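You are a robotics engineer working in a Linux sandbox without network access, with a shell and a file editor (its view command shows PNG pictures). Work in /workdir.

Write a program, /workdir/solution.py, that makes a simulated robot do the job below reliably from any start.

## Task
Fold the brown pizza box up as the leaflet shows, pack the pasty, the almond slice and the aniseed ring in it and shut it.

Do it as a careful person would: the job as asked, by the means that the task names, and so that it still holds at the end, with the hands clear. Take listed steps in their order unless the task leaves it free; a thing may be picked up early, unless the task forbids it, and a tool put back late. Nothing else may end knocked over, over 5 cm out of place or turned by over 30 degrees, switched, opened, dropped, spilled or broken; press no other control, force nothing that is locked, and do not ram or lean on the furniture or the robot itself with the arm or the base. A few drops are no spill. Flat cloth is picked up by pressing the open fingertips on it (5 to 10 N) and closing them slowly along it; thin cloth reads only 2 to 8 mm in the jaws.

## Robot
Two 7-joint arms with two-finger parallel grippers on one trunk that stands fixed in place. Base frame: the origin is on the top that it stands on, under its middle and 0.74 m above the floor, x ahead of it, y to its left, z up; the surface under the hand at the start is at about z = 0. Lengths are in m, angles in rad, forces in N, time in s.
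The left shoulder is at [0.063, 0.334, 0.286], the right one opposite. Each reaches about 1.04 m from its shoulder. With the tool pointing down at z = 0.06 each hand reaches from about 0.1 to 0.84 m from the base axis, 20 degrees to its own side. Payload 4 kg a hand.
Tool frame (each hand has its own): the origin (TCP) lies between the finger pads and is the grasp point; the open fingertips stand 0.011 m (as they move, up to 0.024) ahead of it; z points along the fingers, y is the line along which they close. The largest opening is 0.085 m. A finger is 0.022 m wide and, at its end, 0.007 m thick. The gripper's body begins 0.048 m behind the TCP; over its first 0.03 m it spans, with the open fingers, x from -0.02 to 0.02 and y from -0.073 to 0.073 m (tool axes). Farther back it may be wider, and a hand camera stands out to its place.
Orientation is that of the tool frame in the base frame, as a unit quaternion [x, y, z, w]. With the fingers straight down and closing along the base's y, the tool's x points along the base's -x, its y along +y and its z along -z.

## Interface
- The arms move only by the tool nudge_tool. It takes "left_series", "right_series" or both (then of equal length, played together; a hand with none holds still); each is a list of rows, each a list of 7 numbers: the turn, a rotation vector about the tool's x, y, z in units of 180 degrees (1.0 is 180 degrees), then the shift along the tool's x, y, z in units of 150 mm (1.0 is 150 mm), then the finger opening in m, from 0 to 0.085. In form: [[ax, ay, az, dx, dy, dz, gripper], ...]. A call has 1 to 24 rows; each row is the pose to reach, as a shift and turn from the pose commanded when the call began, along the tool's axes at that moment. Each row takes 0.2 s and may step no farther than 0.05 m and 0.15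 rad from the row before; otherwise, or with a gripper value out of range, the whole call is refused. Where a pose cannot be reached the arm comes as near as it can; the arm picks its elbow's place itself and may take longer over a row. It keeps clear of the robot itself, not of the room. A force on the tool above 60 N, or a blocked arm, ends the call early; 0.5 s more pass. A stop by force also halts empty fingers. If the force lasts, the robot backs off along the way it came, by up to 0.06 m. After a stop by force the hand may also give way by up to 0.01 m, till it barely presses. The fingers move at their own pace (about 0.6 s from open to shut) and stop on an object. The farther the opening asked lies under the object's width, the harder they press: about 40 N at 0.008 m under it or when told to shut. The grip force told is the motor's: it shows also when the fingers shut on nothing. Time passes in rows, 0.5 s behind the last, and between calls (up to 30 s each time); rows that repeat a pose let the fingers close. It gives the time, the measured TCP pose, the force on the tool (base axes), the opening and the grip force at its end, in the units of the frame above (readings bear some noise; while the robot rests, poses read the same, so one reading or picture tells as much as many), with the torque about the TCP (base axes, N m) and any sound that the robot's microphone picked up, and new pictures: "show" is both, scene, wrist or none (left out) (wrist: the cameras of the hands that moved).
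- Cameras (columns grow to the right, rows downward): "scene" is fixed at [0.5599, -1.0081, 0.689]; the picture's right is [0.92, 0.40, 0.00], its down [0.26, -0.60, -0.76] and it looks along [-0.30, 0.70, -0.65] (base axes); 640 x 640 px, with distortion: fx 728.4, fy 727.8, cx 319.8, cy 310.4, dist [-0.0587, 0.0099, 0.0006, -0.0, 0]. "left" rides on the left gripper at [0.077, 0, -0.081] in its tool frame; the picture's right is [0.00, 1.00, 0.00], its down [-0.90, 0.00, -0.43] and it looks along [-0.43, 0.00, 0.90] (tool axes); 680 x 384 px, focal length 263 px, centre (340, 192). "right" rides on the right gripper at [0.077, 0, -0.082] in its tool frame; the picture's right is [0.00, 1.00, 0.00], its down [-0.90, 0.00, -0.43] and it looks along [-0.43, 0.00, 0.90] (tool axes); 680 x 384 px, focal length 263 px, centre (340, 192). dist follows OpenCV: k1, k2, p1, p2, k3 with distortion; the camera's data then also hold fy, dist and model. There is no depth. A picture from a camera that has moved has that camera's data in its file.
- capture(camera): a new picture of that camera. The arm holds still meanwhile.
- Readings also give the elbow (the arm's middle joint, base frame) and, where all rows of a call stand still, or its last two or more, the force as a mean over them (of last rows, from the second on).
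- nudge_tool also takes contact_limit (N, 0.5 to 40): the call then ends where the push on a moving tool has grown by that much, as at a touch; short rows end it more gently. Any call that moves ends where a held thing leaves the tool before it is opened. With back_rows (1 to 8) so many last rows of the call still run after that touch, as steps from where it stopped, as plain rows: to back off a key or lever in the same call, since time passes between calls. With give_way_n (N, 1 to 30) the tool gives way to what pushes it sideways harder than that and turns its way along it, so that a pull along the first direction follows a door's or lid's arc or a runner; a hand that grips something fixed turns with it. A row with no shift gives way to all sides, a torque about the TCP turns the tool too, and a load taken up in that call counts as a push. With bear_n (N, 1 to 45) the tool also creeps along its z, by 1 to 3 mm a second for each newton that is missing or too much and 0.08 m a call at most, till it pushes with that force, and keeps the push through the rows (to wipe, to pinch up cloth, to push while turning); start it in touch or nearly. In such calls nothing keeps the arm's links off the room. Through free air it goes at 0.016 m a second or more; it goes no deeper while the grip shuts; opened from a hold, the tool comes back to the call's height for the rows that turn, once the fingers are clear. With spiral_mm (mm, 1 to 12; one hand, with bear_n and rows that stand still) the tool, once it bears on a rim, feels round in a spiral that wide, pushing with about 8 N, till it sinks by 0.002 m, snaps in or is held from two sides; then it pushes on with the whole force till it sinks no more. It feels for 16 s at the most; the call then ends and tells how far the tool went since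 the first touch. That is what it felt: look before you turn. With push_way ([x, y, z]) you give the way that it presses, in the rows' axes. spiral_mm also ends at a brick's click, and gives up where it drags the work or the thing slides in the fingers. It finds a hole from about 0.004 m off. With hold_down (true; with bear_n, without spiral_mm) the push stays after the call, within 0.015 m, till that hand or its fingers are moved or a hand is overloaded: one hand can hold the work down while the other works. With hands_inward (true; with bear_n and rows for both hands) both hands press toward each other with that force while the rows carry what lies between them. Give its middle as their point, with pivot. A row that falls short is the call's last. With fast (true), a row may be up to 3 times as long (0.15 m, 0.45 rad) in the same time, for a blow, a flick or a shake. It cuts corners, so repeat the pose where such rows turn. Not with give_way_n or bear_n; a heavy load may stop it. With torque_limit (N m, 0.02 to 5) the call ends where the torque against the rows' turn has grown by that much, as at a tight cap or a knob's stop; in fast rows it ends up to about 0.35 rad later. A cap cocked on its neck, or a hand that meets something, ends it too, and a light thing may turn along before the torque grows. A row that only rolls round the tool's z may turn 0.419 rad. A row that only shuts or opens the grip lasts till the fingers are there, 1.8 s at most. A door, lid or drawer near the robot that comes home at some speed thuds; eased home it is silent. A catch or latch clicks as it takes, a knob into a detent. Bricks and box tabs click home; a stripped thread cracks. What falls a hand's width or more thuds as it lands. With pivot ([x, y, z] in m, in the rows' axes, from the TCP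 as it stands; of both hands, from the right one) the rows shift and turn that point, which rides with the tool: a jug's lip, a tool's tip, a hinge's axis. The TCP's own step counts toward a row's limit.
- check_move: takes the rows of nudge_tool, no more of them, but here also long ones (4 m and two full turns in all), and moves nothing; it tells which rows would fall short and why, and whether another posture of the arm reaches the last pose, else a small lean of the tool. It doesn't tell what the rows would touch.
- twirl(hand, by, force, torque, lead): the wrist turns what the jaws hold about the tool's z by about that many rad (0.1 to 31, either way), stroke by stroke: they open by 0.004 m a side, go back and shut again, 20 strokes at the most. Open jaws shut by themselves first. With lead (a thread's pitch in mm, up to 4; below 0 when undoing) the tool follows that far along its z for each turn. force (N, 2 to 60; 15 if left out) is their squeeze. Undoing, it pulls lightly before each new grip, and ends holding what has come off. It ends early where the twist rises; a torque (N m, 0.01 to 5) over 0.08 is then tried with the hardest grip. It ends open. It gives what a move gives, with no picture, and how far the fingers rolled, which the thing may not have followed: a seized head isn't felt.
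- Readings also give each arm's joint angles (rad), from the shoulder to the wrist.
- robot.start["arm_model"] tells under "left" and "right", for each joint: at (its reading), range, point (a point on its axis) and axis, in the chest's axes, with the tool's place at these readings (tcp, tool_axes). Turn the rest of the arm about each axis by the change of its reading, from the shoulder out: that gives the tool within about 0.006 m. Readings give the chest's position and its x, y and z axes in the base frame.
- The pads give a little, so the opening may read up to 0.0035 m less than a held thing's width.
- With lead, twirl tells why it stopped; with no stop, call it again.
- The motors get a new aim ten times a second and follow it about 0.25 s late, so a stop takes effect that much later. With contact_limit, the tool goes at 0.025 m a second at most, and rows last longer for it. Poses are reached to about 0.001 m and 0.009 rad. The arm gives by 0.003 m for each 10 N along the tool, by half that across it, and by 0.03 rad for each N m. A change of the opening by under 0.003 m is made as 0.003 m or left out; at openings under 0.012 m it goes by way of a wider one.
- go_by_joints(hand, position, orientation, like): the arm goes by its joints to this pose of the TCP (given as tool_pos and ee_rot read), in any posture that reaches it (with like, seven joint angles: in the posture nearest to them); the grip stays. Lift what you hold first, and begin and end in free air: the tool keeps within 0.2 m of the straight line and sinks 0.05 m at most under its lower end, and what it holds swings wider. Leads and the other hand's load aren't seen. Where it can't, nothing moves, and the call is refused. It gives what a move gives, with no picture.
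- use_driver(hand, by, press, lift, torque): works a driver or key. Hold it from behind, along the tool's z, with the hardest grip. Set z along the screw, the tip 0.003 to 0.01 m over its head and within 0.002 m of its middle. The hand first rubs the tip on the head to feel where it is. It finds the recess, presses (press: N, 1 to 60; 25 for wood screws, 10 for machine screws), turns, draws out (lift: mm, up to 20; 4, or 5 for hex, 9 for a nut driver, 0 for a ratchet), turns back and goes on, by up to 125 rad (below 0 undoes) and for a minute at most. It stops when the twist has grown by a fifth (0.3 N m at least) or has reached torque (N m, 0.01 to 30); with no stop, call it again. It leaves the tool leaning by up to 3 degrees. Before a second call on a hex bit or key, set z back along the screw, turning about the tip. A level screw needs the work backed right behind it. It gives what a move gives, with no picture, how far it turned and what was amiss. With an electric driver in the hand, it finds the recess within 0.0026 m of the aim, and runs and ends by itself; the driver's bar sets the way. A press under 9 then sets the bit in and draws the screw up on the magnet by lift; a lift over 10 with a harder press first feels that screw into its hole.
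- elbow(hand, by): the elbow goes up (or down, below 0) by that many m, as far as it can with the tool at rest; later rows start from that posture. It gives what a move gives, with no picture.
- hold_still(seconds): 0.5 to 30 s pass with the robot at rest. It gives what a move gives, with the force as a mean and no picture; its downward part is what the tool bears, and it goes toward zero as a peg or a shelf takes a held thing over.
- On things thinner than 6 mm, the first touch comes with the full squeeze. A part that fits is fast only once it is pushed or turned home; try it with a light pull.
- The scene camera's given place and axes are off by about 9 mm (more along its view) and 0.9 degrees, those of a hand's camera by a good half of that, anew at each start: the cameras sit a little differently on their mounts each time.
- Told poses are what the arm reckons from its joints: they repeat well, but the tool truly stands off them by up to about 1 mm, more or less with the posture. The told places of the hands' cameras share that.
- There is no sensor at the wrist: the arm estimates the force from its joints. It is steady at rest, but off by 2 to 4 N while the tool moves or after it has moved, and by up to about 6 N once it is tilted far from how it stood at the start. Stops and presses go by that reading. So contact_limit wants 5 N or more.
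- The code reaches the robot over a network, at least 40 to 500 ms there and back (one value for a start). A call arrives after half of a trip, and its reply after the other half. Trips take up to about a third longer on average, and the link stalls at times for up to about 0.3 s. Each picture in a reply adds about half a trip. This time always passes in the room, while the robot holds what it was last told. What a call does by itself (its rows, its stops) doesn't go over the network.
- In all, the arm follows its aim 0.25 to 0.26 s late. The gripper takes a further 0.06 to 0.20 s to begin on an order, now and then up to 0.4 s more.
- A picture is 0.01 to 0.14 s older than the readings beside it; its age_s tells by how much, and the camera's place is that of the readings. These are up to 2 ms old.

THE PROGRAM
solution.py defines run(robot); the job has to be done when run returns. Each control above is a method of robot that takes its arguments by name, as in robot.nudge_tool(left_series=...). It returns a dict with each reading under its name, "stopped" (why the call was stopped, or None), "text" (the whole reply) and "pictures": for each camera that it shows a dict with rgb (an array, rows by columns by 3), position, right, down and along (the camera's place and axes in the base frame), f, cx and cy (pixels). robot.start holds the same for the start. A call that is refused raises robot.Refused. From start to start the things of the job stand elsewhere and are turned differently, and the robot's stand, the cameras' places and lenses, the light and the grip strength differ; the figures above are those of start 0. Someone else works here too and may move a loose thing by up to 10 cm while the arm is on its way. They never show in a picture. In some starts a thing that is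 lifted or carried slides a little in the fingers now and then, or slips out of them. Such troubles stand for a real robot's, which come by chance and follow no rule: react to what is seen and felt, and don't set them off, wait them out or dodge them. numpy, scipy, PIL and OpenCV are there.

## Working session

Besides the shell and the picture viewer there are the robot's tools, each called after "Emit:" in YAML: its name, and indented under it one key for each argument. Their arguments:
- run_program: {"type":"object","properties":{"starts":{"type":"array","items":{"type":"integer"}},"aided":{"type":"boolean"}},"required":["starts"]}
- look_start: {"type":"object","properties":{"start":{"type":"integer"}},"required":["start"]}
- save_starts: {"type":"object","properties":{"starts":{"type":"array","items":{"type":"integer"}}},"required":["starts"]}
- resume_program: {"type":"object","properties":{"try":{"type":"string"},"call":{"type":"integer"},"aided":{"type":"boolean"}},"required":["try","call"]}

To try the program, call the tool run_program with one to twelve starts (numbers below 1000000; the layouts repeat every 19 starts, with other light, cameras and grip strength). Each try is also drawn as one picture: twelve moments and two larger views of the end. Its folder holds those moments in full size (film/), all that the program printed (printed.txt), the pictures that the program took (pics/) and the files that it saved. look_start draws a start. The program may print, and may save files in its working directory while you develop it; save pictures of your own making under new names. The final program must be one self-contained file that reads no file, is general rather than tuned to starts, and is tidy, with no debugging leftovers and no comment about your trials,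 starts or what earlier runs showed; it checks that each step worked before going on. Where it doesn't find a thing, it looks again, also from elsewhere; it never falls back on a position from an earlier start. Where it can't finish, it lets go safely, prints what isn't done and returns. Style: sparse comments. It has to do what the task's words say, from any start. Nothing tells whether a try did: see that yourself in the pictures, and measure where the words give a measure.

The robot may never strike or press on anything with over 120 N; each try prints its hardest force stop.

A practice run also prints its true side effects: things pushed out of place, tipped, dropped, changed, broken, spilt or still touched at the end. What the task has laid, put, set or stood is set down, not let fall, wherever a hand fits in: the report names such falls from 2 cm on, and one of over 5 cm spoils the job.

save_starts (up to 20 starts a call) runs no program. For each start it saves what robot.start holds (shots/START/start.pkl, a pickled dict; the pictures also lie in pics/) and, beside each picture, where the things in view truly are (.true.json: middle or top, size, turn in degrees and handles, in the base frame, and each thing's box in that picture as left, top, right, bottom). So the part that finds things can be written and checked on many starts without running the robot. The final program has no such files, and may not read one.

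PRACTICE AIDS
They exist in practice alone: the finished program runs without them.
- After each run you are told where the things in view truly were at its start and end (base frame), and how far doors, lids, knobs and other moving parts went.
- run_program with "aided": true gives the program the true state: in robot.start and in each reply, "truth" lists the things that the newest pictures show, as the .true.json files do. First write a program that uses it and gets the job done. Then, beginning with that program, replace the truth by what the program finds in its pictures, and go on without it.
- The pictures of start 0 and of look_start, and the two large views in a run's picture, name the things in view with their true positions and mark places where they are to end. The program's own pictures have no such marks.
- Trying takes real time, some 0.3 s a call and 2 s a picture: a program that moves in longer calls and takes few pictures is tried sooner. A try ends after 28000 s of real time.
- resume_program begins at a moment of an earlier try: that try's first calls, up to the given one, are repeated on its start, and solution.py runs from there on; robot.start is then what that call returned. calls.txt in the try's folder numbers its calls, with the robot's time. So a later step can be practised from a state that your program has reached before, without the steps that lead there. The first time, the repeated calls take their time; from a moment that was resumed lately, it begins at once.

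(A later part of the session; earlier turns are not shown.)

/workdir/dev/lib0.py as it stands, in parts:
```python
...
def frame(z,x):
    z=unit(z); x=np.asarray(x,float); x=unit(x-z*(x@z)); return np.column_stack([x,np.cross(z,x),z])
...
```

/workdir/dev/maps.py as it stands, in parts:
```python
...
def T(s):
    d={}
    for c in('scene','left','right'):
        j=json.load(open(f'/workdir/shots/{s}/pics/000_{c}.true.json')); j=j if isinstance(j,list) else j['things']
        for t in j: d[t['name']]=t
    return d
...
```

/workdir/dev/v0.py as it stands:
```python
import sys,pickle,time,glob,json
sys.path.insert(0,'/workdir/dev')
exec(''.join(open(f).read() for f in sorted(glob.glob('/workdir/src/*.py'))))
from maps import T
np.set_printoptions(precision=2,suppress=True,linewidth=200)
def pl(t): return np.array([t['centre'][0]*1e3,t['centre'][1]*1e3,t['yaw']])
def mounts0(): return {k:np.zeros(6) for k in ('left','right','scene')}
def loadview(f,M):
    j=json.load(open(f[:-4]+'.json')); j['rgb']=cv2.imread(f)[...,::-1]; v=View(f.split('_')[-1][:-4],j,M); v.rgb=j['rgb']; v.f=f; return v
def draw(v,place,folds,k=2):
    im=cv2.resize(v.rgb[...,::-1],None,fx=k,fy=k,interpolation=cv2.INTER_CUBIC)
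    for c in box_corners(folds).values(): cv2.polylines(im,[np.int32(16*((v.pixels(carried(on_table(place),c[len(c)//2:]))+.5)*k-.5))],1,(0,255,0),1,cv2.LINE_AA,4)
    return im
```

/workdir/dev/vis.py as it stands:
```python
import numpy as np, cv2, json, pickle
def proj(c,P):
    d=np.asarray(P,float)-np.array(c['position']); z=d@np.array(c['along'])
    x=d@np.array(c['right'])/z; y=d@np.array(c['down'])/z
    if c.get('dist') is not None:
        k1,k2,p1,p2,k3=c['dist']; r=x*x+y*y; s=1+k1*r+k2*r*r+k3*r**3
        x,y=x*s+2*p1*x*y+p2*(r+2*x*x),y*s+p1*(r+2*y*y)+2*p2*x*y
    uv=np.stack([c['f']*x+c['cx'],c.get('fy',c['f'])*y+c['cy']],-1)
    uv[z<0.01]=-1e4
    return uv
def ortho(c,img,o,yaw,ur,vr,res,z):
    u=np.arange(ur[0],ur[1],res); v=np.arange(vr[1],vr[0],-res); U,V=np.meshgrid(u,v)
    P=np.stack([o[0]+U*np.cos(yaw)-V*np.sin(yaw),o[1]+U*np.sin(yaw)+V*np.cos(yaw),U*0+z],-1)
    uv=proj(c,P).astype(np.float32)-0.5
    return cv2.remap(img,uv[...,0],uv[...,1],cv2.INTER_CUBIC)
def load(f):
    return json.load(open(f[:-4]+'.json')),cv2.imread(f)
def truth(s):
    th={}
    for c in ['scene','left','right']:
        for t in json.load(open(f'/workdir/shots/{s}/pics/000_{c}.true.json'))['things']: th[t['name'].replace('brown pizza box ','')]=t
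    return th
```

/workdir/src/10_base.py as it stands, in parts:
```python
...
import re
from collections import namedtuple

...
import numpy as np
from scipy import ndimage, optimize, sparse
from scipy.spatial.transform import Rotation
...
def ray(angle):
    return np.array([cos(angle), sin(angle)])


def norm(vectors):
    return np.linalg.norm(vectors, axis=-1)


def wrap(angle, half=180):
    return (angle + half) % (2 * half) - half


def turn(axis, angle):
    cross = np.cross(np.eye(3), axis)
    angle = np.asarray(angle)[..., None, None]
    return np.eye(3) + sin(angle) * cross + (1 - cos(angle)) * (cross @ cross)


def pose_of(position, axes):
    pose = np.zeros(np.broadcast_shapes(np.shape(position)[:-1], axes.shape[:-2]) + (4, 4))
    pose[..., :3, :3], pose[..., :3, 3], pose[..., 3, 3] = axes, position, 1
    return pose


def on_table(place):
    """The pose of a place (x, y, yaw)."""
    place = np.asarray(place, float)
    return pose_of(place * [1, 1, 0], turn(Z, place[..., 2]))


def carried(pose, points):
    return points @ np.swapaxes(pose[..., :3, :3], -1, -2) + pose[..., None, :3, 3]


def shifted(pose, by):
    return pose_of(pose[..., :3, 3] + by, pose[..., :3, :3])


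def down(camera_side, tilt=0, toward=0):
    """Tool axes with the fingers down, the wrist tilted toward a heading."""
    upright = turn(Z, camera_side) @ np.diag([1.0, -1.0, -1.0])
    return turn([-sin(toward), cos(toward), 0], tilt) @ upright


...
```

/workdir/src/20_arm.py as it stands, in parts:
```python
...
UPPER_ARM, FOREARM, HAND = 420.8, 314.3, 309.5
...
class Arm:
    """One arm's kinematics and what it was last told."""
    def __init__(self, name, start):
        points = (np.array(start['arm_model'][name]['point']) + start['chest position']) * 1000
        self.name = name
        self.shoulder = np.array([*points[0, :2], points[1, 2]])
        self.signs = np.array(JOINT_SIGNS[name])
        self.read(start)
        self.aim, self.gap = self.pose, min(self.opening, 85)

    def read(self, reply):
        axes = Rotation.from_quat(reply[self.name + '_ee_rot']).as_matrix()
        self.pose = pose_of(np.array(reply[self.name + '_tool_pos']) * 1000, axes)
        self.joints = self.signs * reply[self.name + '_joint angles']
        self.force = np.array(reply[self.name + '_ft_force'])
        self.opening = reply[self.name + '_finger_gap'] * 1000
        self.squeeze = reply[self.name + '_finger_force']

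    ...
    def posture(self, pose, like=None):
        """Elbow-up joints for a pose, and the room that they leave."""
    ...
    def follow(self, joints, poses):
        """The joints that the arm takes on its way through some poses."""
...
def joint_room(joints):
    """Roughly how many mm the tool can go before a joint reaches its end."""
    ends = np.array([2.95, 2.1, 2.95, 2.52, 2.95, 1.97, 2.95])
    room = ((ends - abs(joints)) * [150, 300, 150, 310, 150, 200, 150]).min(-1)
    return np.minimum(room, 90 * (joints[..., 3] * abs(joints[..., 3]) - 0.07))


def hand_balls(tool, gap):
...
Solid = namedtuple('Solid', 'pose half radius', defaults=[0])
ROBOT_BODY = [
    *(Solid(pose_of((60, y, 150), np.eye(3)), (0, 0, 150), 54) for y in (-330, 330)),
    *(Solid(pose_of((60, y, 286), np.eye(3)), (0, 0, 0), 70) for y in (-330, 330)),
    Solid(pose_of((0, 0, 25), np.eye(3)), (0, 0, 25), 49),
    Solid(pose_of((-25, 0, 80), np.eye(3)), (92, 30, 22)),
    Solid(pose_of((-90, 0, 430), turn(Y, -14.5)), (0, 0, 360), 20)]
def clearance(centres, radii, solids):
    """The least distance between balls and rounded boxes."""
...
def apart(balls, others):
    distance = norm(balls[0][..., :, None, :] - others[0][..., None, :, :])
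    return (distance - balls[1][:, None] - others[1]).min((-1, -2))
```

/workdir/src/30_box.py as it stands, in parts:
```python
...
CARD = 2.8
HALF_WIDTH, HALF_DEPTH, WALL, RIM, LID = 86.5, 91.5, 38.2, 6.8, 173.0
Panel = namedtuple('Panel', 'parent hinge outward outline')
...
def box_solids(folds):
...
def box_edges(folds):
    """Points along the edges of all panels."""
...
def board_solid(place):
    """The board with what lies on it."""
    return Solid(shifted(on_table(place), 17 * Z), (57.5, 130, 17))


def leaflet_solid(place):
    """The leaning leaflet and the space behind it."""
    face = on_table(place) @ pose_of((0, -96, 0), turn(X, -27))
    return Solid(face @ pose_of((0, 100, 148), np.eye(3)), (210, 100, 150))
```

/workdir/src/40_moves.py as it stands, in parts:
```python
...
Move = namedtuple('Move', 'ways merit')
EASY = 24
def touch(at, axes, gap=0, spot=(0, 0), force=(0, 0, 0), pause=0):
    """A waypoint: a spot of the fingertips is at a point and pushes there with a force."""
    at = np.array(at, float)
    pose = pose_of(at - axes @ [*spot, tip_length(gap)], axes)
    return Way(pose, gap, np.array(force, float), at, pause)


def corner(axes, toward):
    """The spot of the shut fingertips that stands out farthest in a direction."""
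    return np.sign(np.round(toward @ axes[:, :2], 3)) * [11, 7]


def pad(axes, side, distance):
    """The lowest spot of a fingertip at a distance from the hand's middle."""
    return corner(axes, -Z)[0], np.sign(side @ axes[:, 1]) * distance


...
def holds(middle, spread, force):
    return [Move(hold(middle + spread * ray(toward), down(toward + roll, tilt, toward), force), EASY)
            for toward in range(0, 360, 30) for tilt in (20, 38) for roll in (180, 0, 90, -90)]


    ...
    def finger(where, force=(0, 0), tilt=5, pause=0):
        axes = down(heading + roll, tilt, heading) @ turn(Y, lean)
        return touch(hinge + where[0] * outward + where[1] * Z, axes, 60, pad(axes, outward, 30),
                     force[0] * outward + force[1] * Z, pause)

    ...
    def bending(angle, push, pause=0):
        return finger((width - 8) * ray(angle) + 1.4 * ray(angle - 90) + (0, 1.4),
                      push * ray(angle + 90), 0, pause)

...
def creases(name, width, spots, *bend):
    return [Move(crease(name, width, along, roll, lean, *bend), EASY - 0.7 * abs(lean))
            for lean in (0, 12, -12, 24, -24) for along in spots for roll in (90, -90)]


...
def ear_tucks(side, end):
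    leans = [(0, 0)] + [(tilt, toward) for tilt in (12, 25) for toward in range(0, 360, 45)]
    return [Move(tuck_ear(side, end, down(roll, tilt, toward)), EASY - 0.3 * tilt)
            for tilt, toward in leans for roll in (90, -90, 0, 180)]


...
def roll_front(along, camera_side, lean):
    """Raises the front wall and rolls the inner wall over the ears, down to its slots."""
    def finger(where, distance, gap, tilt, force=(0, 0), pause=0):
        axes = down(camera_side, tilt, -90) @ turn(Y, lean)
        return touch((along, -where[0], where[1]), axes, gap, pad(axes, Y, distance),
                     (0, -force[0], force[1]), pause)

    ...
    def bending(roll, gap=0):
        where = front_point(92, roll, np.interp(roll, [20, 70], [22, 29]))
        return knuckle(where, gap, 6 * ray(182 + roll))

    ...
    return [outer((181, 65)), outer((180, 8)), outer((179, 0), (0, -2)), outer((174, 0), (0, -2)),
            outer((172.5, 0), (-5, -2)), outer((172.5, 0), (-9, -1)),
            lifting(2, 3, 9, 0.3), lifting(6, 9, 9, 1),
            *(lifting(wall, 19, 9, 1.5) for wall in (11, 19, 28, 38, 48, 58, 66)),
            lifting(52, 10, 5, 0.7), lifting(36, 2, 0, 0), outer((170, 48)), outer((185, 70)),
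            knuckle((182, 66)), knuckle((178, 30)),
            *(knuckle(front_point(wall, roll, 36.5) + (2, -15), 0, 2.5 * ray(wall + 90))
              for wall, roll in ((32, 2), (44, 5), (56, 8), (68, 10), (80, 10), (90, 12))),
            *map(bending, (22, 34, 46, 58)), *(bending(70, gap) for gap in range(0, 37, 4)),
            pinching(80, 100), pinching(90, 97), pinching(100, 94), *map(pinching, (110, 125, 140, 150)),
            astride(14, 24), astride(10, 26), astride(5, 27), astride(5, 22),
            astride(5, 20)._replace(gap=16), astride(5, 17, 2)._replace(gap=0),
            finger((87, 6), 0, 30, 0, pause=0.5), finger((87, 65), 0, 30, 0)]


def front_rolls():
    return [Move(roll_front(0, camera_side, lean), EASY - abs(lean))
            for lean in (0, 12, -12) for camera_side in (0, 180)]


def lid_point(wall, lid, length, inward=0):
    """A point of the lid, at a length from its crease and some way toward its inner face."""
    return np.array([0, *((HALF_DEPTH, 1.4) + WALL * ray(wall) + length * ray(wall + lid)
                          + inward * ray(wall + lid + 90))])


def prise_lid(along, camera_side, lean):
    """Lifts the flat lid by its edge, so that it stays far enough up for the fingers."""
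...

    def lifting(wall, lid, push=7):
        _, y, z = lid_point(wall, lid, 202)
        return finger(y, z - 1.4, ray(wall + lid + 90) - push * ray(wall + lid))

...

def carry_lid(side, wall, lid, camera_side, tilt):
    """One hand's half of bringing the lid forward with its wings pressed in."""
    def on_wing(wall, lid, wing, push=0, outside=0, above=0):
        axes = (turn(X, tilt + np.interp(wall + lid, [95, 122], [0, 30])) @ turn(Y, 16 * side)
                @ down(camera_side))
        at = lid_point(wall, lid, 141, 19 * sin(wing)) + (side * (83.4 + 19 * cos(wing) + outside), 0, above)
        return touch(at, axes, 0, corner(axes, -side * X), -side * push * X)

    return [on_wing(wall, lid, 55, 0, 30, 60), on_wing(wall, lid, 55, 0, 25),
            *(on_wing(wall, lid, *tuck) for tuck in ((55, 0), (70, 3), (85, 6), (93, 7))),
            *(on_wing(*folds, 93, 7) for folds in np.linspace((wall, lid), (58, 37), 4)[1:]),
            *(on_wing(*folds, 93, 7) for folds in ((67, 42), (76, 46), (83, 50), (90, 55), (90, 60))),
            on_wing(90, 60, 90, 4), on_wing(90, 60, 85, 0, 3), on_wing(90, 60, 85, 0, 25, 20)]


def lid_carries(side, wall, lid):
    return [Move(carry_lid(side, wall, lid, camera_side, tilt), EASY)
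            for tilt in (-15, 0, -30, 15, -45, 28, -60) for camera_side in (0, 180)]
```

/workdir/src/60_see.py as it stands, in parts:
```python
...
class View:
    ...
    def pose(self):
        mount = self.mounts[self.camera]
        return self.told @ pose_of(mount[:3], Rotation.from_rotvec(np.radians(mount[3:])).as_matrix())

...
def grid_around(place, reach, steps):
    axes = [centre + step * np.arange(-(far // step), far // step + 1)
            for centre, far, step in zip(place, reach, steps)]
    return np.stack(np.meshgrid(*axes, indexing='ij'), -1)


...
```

View /workdir/pics/a.png

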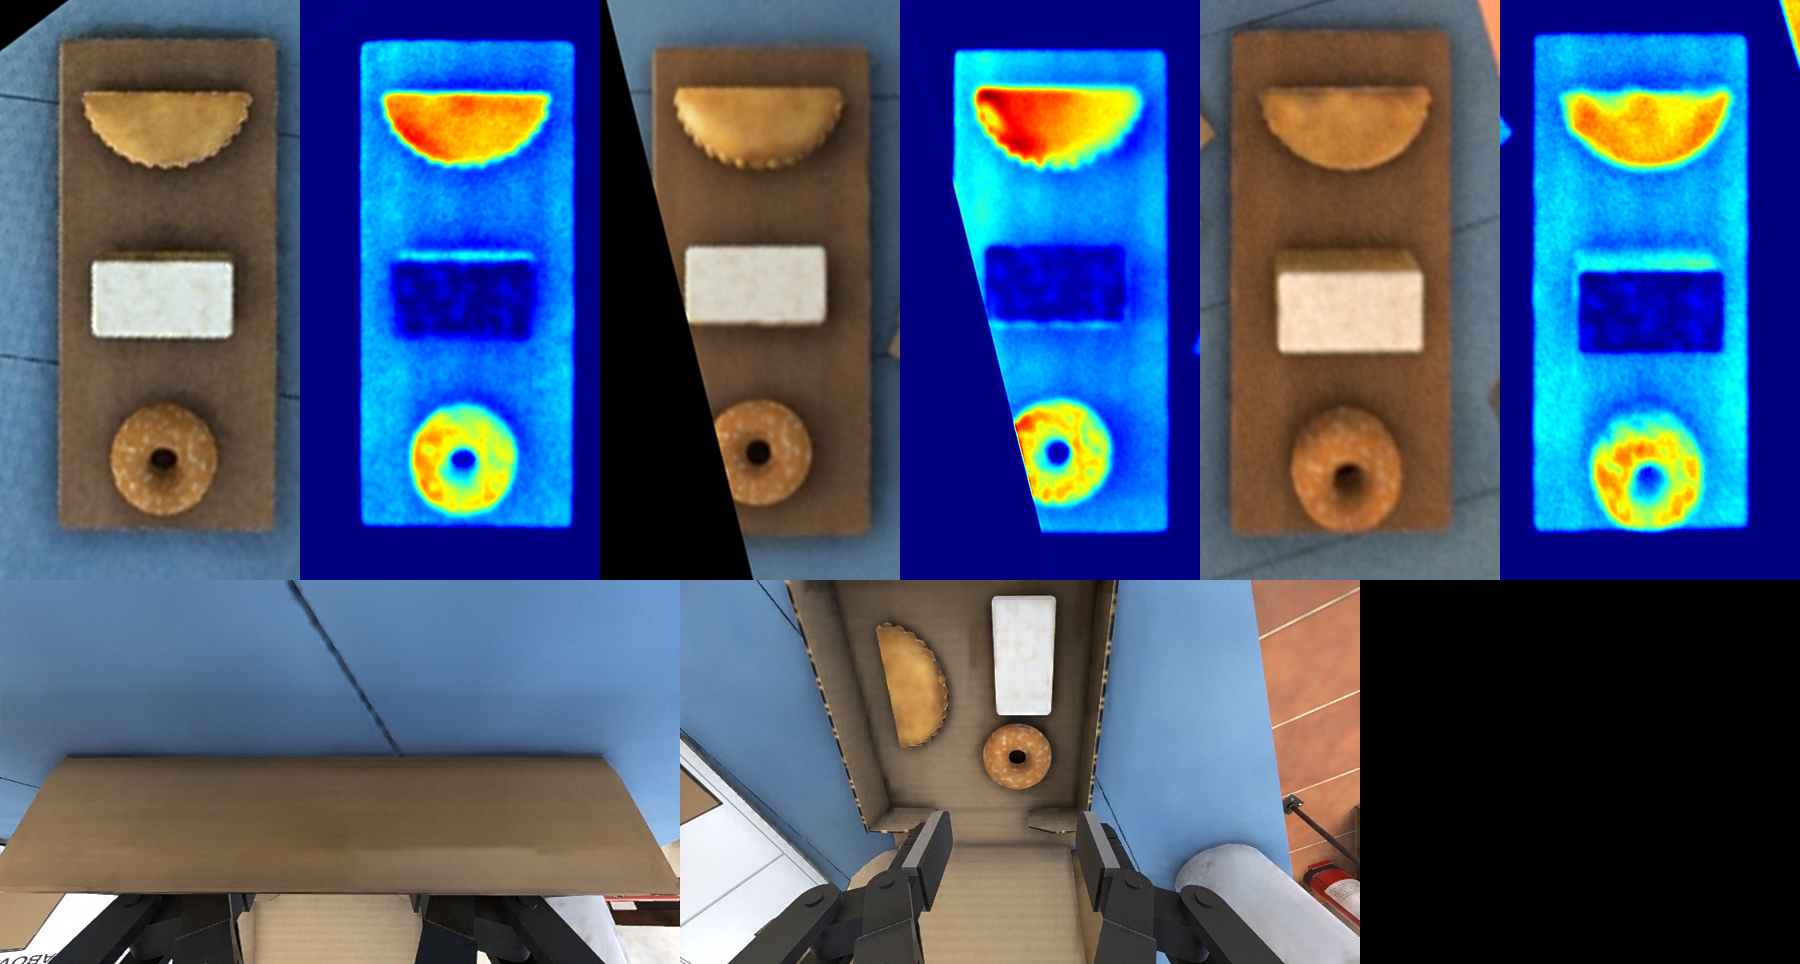

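```bash
cd /workdir; python3 - <<'E'
s=open('src/40_moves.py').read()
s=s.replace('''def corner(axes, toward):
    """The spot of the shut fingertips that stands out farthest in a direction."""
    return np.sign(np.round(toward @ axes[:, :2], 3)) * [11, 7]''','''def corner(axes, toward, thickness=7):
    """The spot of the shut fingers that stands out farthest in a direction."""
    return np.sign(np.round(toward @ axes[:, :2], 3)) * [11, thickness]''')
a=s.index("def front_rolls"); b=s.index("def lid_point")
s=s[:a]+'''def press_rim(axes):
    """Pushes the rolled wall down until its tabs click into the floor."""
    spot = corner(axes, -Z) / 2
    return [touch((0, -86.5, z), axes, 0, spot, -push * Z, pause) for z, push, pause in (
        (75, 0, 0), (46, 0, 0), (41, 5, 0.5), (41, 12, 0.3), (41, 20, 0.3), (41, 30, 1),
        (41, 15, 0), (41, 0, 0), (100, 0, 0))]


'''+s[b:]
a=s.index("    def lifting(wall, lid, push=7)"); b=s.index("def carry_lid")
s=s[:a]+'''    def lifting(wall, lid, push=7, pause=0):
        _, y, z = lid_point(wall, lid, LID + FLAP)
        return finger(y, z - 1.4, ray(wall + lid + 90) - push * ray(wall + lid))._replace(pause=pause)

    return [finger(344, 65), finger(342, 8), finger(340, 0, (0, -2)), finger(333, 0, (0, -2)),
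            finger(332, 0, (-7, -1)),
            *(lifting(*folds) for folds in ((1, 1), (3, 3), (6, 6), (10, 12), (12, 20), (12, 28),
                                            (12, 34, 7, 2), (9, 25), (5, 18), (1, 13), (1, 12, 0))),
            finger(340, 45), finger(340, 110)]


def raise_lid(wall, lid, end, camera_side, lean, pause):
    """Stands the lid up by its end, then pushes the back wall upright from behind."""
    def tilted(tilt):
        return turn(X, -tilt) @ turn(Y, lean) @ down(camera_side)

    def lifting(wall, lid, push=0, beyond=0, above=0):
        axes = tilted(np.interp(wall + lid, [30, 80], [20, 44]))
        at = lid_point(wall, lid, end, -1.4) + 22 * axes[:, 2] + (0, beyond, above)
        return touch(at, axes, 0, corner(axes, -Y, 12), (0, *-push * ray(wall + lid)))

    def behind(wall, lid, length, push=0, pause=0):
        axes = tilted(44)
        return touch(lid_point(wall, lid, length, -1.4), axes, 0, corner(axes, -Y),
                     (0, *push * ray(wall + 100)), pause)

    return [lifting(wall, lid, 0, 20, 50), lifting(wall, lid, 0, 20), lifting(wall, lid, 2),
            *(lifting(*folds) for folds in np.linspace((wall, lid, 3), (12, 62, 0), 8)[1:]),
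            behind(8, 77, end - 25), behind(6, 79, 90), behind(8, 72, 25),
            behind(20, 66, 22, 3), behind(35, 58, 20, 5), behind(50, 52, 20, 5), behind(65, 48, 20, 5),
            behind(78, 46, 20, 5), behind(93, 44, 20, 6, pause),
            behind(70, 40, 20), behind(50, 35, 20), behind(30, 30, 20), behind(10, 35, 50),
            touch((0, 270, 150), tilted(25))]


def lay_back(wall, lid, axes):
    """Presses the raised lid down to the table again."""
    def pressing(part, length=178, above=1.4, pause=0):
        return touch(lid_point(wall * part, lid * part, length, above), axes, 0, corner(axes, Y),
                     pause=pause)

    return [pressing(1, 240, 25), pressing(1, 178, 25), *map(pressing, (1, 0.8, 0.6, 0.4, 0.2)),
            pressing(0.1, pause=2), pressing(0.3), pressing(0.3, 178, 60)]


'''+s[b:]
a=s.index("def lid_carries")
s=s[:a]+'''def press_lid(axes):
    def pressing(lid, push=0, pause=0):
        return touch(lid_point(90, lid, 128, -1.4), axes, 0, corner(axes, -Z), -push * Z, pause)

    return [touch((0, -5, 165), axes), *map(pressing, (55, 65, 75, 82)), pressing(90, 2),
            pressing(90, 10, 7), pressing(90), pressing(80), touch((0, -30, 150), axes)]


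def grip_wall(at, axes):
    spot = corner(axes, -Z)[0], 0
    return [touch((*at, 70), axes, 24, spot), touch((*at, 16), axes, 24, spot)]


'''
s=s.replace("bending(70, gap) for gap in range(0, 37, 4)),","bending(70, gap) for gap in range(0, 37, 4)),")
open('src/40_moves.py','w').write(s)
s=open('src/30_box.py').read()
s=s.replace("HALF_WIDTH, HALF_DEPTH, WALL, RIM, LID = 86.5, 91.5, 38.2, 6.8, 173.0","HALF_WIDTH, HALF_DEPTH, WALL, RIM, LID, FLAP = 86.5, 91.5, 38.2, 6.8, 173.0, 29.0")
open('src/30_box.py','w').write(s)
E
cat > src/45_steps.py <<'E'
# ---------------------------------------------------------------- the leaflet's steps

# One hand makes one of the moves, the other one of the helps. The box passes through the stages,
# and afterwards the sums of the named folds have to lie in the wanted ranges.
Step = namedtuple('Step', 'name moves helps stages wanted')
SIDES = {1: 'right', -1: 'left'}
HINGED_LID = ('back wall', 'lid')


def floor_holds(*force):
    return holds((0, 0), (25, 50), np.array(force, float))


def lid_holds():
    return holds((0, 215), (35, 40), -42 * Z)


def fold_side(side, folds):
    name = SIDES[side] + ' side'
    return Step('fold up the ' + name, creases(name, 36.5, (-20, 20, -50, 50), 153, 18, 7),
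                floor_holds(7 * side, 0, -35), [folds | {name: 90}], {(name,): (80, 105)})


def fold_ear(side, end, folds):
    name = SIDES[side] + (' back ear' if end > 0 else ' front ear')
    return Step('turn in the ' + name, ear_tucks(side, end), floor_holds(0, 0, -22),
                [folds | {name: 86}], {(name,): (55, 125)})


def fold_front(folds):
    moves = [Move(roll_front(0, camera_side, lean), EASY - abs(lean))
             for lean in (0, 10, -10, 18, -18) for camera_side in (0, 180)]
    stages = [folds | {'front wall': 60}, folds | {'front wall': 90, 'rim': 95, 'inner wall': 80}]
    return Step('roll in the front wall', moves, floor_holds(0, -3, -35), stages,
                {('front wall',): (75, 105), ('rim', 'inner wall'): (140, 200)})


def lock_front(folds):
    moves = [Move(press_rim(down(camera_side) @ turn(Y, lean)), EASY - abs(lean) / 2)
             for lean in (0, 15, -15, 30, -30) for camera_side in (0, 180)]
    return Step('click the tabs home', moves, floor_holds(0, 0, -15),
                [folds | {'front wall': 90, 'rim': 90, 'inner wall': 90}], {('front wall',): (80, 100)})


def loosen_lid(folds):
    moves = [Move(prise_lid(along, camera_side, lean), EASY - 0.7 * abs(lean))
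             for lean in (0, 12, -12, 24, -24) for along in (0, 35, -35) for camera_side in (0, 180)]
    return Step('lift the lid off the table', moves, floor_holds(0, 0, -25),
                [folds | {'lid': 45}, folds | {'back wall': 1, 'lid': 13}], {HINGED_LID: (7.5, 90)})


def fold_back_wall(folds):
    last = folds.get('flap', 0) > 45
    moves = [Move(raise_lid(folds['back wall'], folds['lid'], LID + (1.4 if last else FLAP),
                            camera_side, lean, 7 if last else 1), EASY - abs(lean) / 4)
             for lean in (0, 25, -25) for camera_side in (0, 180, 90)]
    stages = [folds | dict(zip(HINGED_LID, angles)) for angles in ((0, 30), (0, 60), (90, 45), (38, 35))]
    return Step('fold up the back wall', moves, floor_holds(0, 0, -25), stages,
                {('back wall',): (22, 90), HINGED_LID: (50, 110)})


def lay_lid_back(folds):
    moves = [Move(lay_back(folds['back wall'], folds['lid'], turn(X, -tilt) @ turn(Y, lean) @ down(roll)),
                  EASY) for tilt in (0, 20) for lean in (0, 25, -25) for roll in (0, 180, -90)]
    return Step('lay the lid back', moves, floor_holds(0, 0, -25),
                [folds, folds | {'back wall': 3, 'lid': 13}], {HINGED_LID: (0, 28)})


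def fold_wing(side, folds):
    name = SIDES[side] + ' wing'
    return Step('crease the ' + name, creases(name, 28.5, (265, 228, 190), 100, 9, 0.5), lid_holds(),
                [folds | {name: 53}], {(name,): (30, 110)})


def fold_flap(folds):
    return Step('fold in the flap', creases('flap', FLAP, (0, -35, 35), 160, 9, 6), lid_holds(),
                [folds | {'flap': 94}], {('flap',): (80, 120)})


def lower_lid(folds):
    moves, helps = ([Move(carry_lid(side, folds['back wall'], folds['lid'], camera_side, tilt), EASY)
                     for tilt in (-15, 0, -30, 15, -45, 28, -60) for camera_side in (0, 180)]
                    for side in SIDES)
    stages = [folds | {'back wall': 60, 'lid': 40},
              folds | {'back wall': 82, 'lid': 69, 'right wing': 87, 'left wing': 87}]
    return Step('lead the wings into the box', moves, helps, stages, {HINGED_LID: (132, 190)})


def shut_lid(folds):
    leans = [(0, 0)] + [(tilt, toward) for tilt in (18, 35) for toward in range(0, 181, 45)]
    moves = [Move(press_lid(down(roll, tilt, toward)), EASY - tilt / 10)
             for tilt, toward in leans for roll in (0, 90, 180, -90)]
    return Step('press the lid shut', moves, [], [folds | {'back wall': 90, 'lid': 91}],
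                {HINGED_LID: (177, 190)})


# The steps within a list may be taken in any order.
FOLDING = [[partial(fold_side, side) for side in SIDES],
           [partial(fold_ear, side, end) for end in (1, -1) for side in SIDES],
           [fold_front], [lock_front], [loosen_lid], [fold_back_wall], [lay_lid_back],
           [partial(fold_wing, side) for side in SIDES] + [fold_flap], [fold_back_wall]]
SHUTTING = [[lower_lid], [shut_lid]]


E
sed -i 's/^from collections import namedtuple/from collections import namedtuple\nfrom functools import partial/' src/10_base.py
cat > src/50_plan.py <<'E'
# ---------------------------------------------------------------- planning

Part = namedtuple('Part', 'arm ways joints')


class Room:
    """The table and what stands on it."""

    def __init__(self, table, board, leaflet):
        self.table, self.board, self.leaflet = table, board, leaflet
        self.edges = spatial.ConvexHull(table).equations
        heading = leaflet[2] + wrap(cv2.minAreaRect(np.float32(table))[2] - leaflet[2], 45)
        back = max((table @ ray(heading + 90)).max(), leaflet[:2] @ ray(heading + 90) + 96)
        self.wall = Solid(on_table([*(back + 500) * ray(heading + 90), heading]), (3000, 500, 3000))

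    @property
    def things(self):
        return [board_solid(self.board), leaflet_solid(self.leaflet), self.wall]

    @property
    def solids(self):
        return self.things + ROBOT_BODY

    def inside(self, points):
        """How far points lie inside the table's edge."""
        return -(points[..., :2] @ self.edges[:, :2].T + self.edges[:, 2]).max(-1)


def key_ways(ways):
    """The few waypoints that span a move."""
    marks = np.array([np.r_[way.at, way.at - HAND * way.pose[:3, 2]] for way in ways])
    keys = [int(marks[:, 2].argmin())]
    while (distance := norm(marks[:, None] - marks[keys]).min(1)).max() > 45:
        keys.append(int(distance.argmax()))
    return [ways[i] for i in keys]


def move_room(arm, move, frames, room):
    """How many mm an arm has to spare in a move, for each pose of the box."""
    spare = np.full(len(frames), move.merit, np.float32)
    for way in key_ways(move.ways):
        fit = np.flatnonzero(spare > 0)
        if not fit.size:
            break
        joints, left = arm.posture(frames[fit] @ way.pose)
        if way.at[2] < 1:
            left = np.minimum(left, room.inside(carried(frames[fit], way.at[None])[:, 0]) - 8)
        if (near := left > 0).any():
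            left[near] = np.minimum(left[near], clearance(*arm.balls(joints[near], way.gap), room.solids))
        spare[fit] = np.minimum(spare[fit], left)
    return spare


def holds_still(ways):
    return ways[-1].force.any()


def hands_apart(step):
    """The room between the hands for each pair of a move and a help."""
    def balls(ways):
        centres, radii = zip(*(hand_balls(way.pose, way.gap) for way in ways))
        return np.array(centres), radii[0]

    if not holds_still(step.helps[0].ways):
        helps = [balls(move.ways) for move in step.helps]
        return np.array([[apart(own, other).min() for other in helps]
                         for own in (balls(move.ways) for move in step.moves)])
    held = balls([move.ways[-1] for move in step.helps])
    pressed = dict.fromkeys(HINGED_LID, 0) if step.helps[0].ways[-1].at[1] > HALF_DEPTH else {}
    raised = [solid for folds in step.stages for solid in box_solids(folds | pressed) if solid.pose[2, 3] > 8]
    free = 3 * clearance(*held, raised) + 6
    return np.array([np.min([free, *(apart(held, hand_balls(way.pose, way.gap))
                                     for way in key_ways(move.ways))], axis=0) for move in step.moves])


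def step_room(step, arms, frames, room):
    """The room for a step by working arm, move, help and pose of the box."""
    points = np.vstack([box_edges(folds) for folds in step.stages])
    card = np.float32(2 * clearance(carried(frames, points[points[:, 2] > 6]), 0, room.solids) + 4)
    between = np.float32(hands_apart(step) if step.helps else np.full((len(step.moves), 1), EASY))
    spare = np.zeros((2, *between.shape, len(frames)), np.float32)
    for i, arm in enumerate(arms):
        moves = np.minimum([move_room(arm, move, frames, room) for move in step.moves], card)
        fit = moves.max(0) > 0
        for j in np.flatnonzero(between.max(0) > 0):
            helps = move_room(arms[1 - i], step.helps[j], frames[fit], room) if step.helps else EASY
            spare[i, :, j][:, fit] = np.minimum(np.minimum(moves[:, fit], helps), between[:, j, None])
    return spare


def trace(arm, ways, frame, room):
    """An arm's part in a step, its balls along the way, and the room that it truly has."""
    poses = [frame @ way.pose for way in ways]
    passed = arm.follow(arm.posture(poses[0])[0], poses)
    centres, radii = zip(*(arm.balls(joints, way.gap) for joints, way in zip(passed, ways)))
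    balls = np.array(centres), radii[0]
    return Part(arm, ways, passed[0]), balls, np.minimum(joint_room(passed), clearance(*balls, room.solids))


def plan_step(step, arms, frame, room, least):
    """The parts of the arms in a step, or None where it leaves too little room."""
    def travel(arm, moves):
        firsts = frame @ np.array([move.ways[0].pose for move in moves] or [np.eye(4)])
        return abs(arm.posture(firsts)[0] - arm.joints).max(1) * bool(moves)

    @cache
    def traced(i, helping, k):
        return trace(arms[i], (step.helps if helping else step.moves)[k].ways, frame, room)

    spare = step_room(step, arms, frame[None], room)[..., 0]
    cost = 1.5 * np.array([travel(arms[i], step.moves)[:, None] + travel(arms[1 - i], step.helps) for i in (0, 1)])
    best, plan = -np.inf, None
    for i, m, h in sorted(np.argwhere(spare >= least).tolist(), key=lambda at: (cost - spare)[tuple(at)]):
        if spare[i, m, h] - cost[i, m, h] <= best:
            break
        parts, balls, left = zip(*[traced(i, False, m)] + [traced(1 - i, True, h) for _ in step.helps[:1]])
        left = min(spare[i, m, h], *map(min, left))
        if step.helps:
            others = balls[1][0][[0, -1], None] if holds_still(parts[1].ways) else balls[1][0]
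            left = min(left, apart(balls[0], (others, balls[1][1])).min() + 3)
        if left >= least - 3 and left - cost[i, m, h] > best:
            best, plan = left - cost[i, m, h], parts
    return plan


def slides_from(place, folds, room):
    """A grid of places, the cost of sliding the box to each, and each one's forerunner."""
    grid = grid_around(place, (420, 750, 96), (15, 15, 6))
    places = grid.reshape(-1, 3)
    start, points = len(places) // 2, box_edges(folds)
    spare = room.inside(places) - 90
    for some in np.array_split(np.union1d(np.flatnonzero(spare > 0), start), 20):
        moved = carried(on_table(places[some]), points)
        spare[some] = np.min([spare[some], clearance(moved, 0, room.things),
                              clearance(moved[:, points[:, 2] > 6], -5, ROBOT_BODY)], axis=0)
    free = spare >= min(3, spare[start])
    toll = 1 + np.maximum(12 - spare, 0) / 2
    number = np.pad(np.where(free, np.arange(len(places)), -1).reshape(grid.shape[:3]), 1, constant_values=-1)
    links = np.hstack([[number.ravel(), np.roll(number, shift, (0, 1, 2)).ravel()]
                       for shift in itertools.product((-1, 0, 1), repeat=3) if shift > (0, 0, 0)])
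    a, b = links[:, links.min(0) >= 0]
    lengths = norm((places[a] - places[b]) * [1, 1, 2.5]) * (toll[a] + toll[b]) / 2
    cost, before = sparse.csgraph.dijkstra(sparse.csr_matrix((lengths, (a, b)), (len(places),) * 2),
                                           False, start, True)
    return places, np.where(spare > 5, cost, np.inf), before


def way_to(end, before):
    way = [end]
    while before[way[-1]] >= 0:
        way.append(before[way[-1]])
    return way[::-1]


def plan_slide(groups, place, folds, arms, room, least):
    """The way to a place with room for as many of the next steps as can be, or None."""
    places, cost, before = slides_from(place, folds, room)
    chance = np.random.default_rng(0).random(len(cost))
    picks = np.argsort(chance * (60 + cost) ** 1.5)[:min(1500, np.isfinite(cost).sum())]
    done, tightest = np.zeros(len(picks)), np.full(len(picks), float(EASY))
    alive, firsts = np.arange(len(picks)), [make(folds) for make in groups[0]]
    for group in groups:
        if not alive.size:
            break
        whole = np.ones(len(alive), bool)
        for make in group:
            step = make(folds)
            folds = step.stages[-1]
            spare = step_room(step, arms, on_table(places[picks[alive]]), room).max((0, 1, 2))
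            fit = spare >= least
            done[alive[fit]] += 1
            tightest[alive[fit]] = np.minimum(tightest[alive], spare)[fit]
            whole &= fit
        alive = alive[whole]
    for i in np.argsort(np.where(done > 0, cost[picks] / 80 - tightest - 4 * done, np.inf))[:12]:
        if done[i] and any(plan_step(step, arms, on_table(places[picks[i]]), room, least) for step in firsts):
            return places[way_to(picks[i], before)]
    return None


def plan_route(arm, goal, gap, solids, other):
    """Joint targets that take an arm to a posture through free air, or None."""
    def room_at(joints):
        balls = arm.balls(joints, gap)
        return np.minimum(clearance(*balls, solids), apart(balls, other))

    ends = np.array([arm.joints, goal])
    lifted = np.vstack([arm.posture(shifted(arm.links(ends)[2], rise * Z), ends)[0] for rise in (60, 140, 260)])
    random = np.random.default_rng(0)
    mixed = ends[0] + random.random((120, 7)) * (ends[1] - ends[0]) + random.normal(
        [0, -0.25, 0, 0, 0, 0, 0], [0.3, 0.25, 0, 0.35, 0.1, 0.4, 0.1], (120, 7))
    nodes = np.vstack([lifted, arm.rest, mixed])
    nodes = np.vstack([ends, nodes[np.minimum(joint_room(nodes), room_at(nodes)) > 15]])
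    needed = np.minimum(room_at(nodes) - 2, 15)
    spans = abs(nodes[:, None] - nodes).max(-1) + 0.5
    while len(way := way_to(1, sparse.csgraph.dijkstra(spans, False, 0, True)[1])) > 1:
        for a, b in zip(way, way[1:]):
            if room_at(np.linspace(nodes[a], nodes[b], int(25 * spans[a, b]))).min() < min(needed[[a, b]]):
                spans[a, b] = spans[b, a] = 0
                break
        else:
            return nodes[way[1:]]
    return None


E
sed -i 's/^from functools import partial/from functools import cache, partial/; s/^from scipy import ndimage, optimize, sparse/from scipy import ndimage, optimize, sparse, spatial/' src/10_base.py
python3 - <<'E'
s=open('/workdir/src/20_arm.py').read()
s=s.replace('''        self.aim, self.gap = self.pose, min(self.opening, 85)
''','''        self.aim, self.gap = self.pose, min(self.opening, 85)
        heading = np.degrees(np.arctan2(*(self.pose[:2, 3] - self.shoulder[:2])[::-1]))
        self.rest = self.posture(pose_of((*self.shoulder[:2] + 330 * ray(heading), 370), down(heading)))[0]
''')
open('/workdir/src/20_arm.py','w').write(s)
E
cat > dev/an5.py <<'E'
exec(open('/workdir/dev/v0.py').read())
import vis
np.set_printoptions(precision=0)
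def table(s):
    st=pickle.load(open(f'/workdir/shots/{s}/start.pkl','rb')); g=np.arange(-1000,1000,5.); P=np.stack([*np.meshgrid(g,g,indexing='ij'),np.zeros((400,400))],-1); m=np.zeros((400,400),bool)
    for c in st['pictures'].values():
        uv=vis.proj(c,P/1e3).astype(np.float32); im=cv2.remap(c['rgb'],uv[...,0],uv[...,1],cv2.INTER_LINEAR).astype(float)+8
        m|=np.log(im[...,2]/im[...,0])>0.3
    m=ndimage.binary_opening(m,iterations=2); return cv2.boxPoints(cv2.minAreaRect(P[m][:,:2].astype(np.float32)))
def setup(s):
    st=pickle.load(open(f'/workdir/shots/{s}/start.pkl','rb')); d=T(s)
    return [Arm(h,st) for h in ('left','right')],pl(d['brown pizza box']),Room(table(s),pl(d.get('baking board') or d['almond slice']),pl(d['brown pizza box leaflet']))
if __name__=='__main__':
  for s in map(int,sys.argv[1:]):
    arms,p,room=setup(s); folds={}; groups=[list(g) for g in FOLDING+SHUTTING]; out=f'{s} {p}'; t0=time.time()
    while groups:
        got=None
        for least in (14,8,3):
            for again in (0,1):
                got=next(((mk,pl_) for mk in groups[0] if (pl_:=plan_step(mk(folds),arms,on_table(p),room,least))),None)
                if got or again or not folds: break
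                t=time.time(); way=plan_slide(groups,p,folds,arms,room,least)
                if way is None: break
                p=way[-1]; out+=f' ->{p}({time.time()-t:.0f}s)'
            if got: break
        if not got: out+=' FAIL '+groups[0][0](folds).name; break
        st=got[0](folds); folds=st.stages[-1]; out+=' '+''.join(w[0] for w in st.name.split()[-3:])+got[1][0].arm.name[0].upper()+(str(least) if least<14 else '')
        for part in got[1]: part.arm.joints=part.joints
        groups[0].remove(got[0]); groups=[g for g in groups if g]
    print(out,f'{time.time()-t0:.0f}s',flush=True)
E
python3 --version; export OMP_NUM_THREADS=1 OPENBLAS_NUM_THREADS=1; (timeout 550 python3 dev/an5.py 1 17 4 > /tmp/o1 2>&1 &  timeout 550 python3 dev/an5.py 16 10 0 > /tmp/o2 2>&1; wait); cat /tmp/o1 /tmp/o2
```

```text
Python 3.13.15
1 [ 345. -419.   17.] trsR tlsR rbeL lbeL rfeR lfeR tfwR tthR ottL tbwL tlbL trwR tlwL itfL tbwL8 ->[ 360. -449.   35.](18s) itbL tlsR 42s
17 [  60. -160.   -5.] trsL ->[150.  50.   7.](25s) tlsR rbeL lbeR rfeR ->[225. 215. -11.](25s) lfeR tfwR tthR ottL tbwL tlbL trwL itfL ->[240. 245. -23.](16s) tlwL tbwL8 ->[285. 365. -77.](17s) itbR tlsR 110s
4 [ 279. -443.   69.] tlsR ->[ 294. -338.   15.](44s) trsL rbeL lbeL rfeR lfeR tfwR tthR ottL tbwL tlbL trwR tlwL itfL tbwL8 ->[ 354. -353.   -9.](17s) itbR tlsR 87s
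16 [ 189. -168.   20.] trsL tlsL rbeL lbeL rfeL ->[ 234. -138.   44.](26s) lfeL tfwR tthR ->[-21. 162.  92.](16s) ottL tbwL tlbL tlwL itfL ->[-51. 147. 110.](16s) trwL tbwL8 ->[-231.  222.   56.](12s) itbL8 tlsR 107s
10 [169.  58. -14.] trsR tlsR rbeL lbeR rfeL ->[229. 238. -26.](28s) lfeR tfwR tthR ottL tbwL tlbL trwL tlwL itfL tbwL8 ->[274. 358. -80.](17s) itbR tlsR 72s
0 [ 263. -376.   23.] trsR ->[ 263. -346.   89.](22s) tlsR rbeL lbeR rfeL lfeR tfwR tthR ->[ 278. -451.   11.](13s) ottL tbwL tlbL trwL itfL ->[ 278. -436.    5.](18s) tlwL tbwL8 ->[ 278. -466.   41.](15s) itbL tlsR 91s
```

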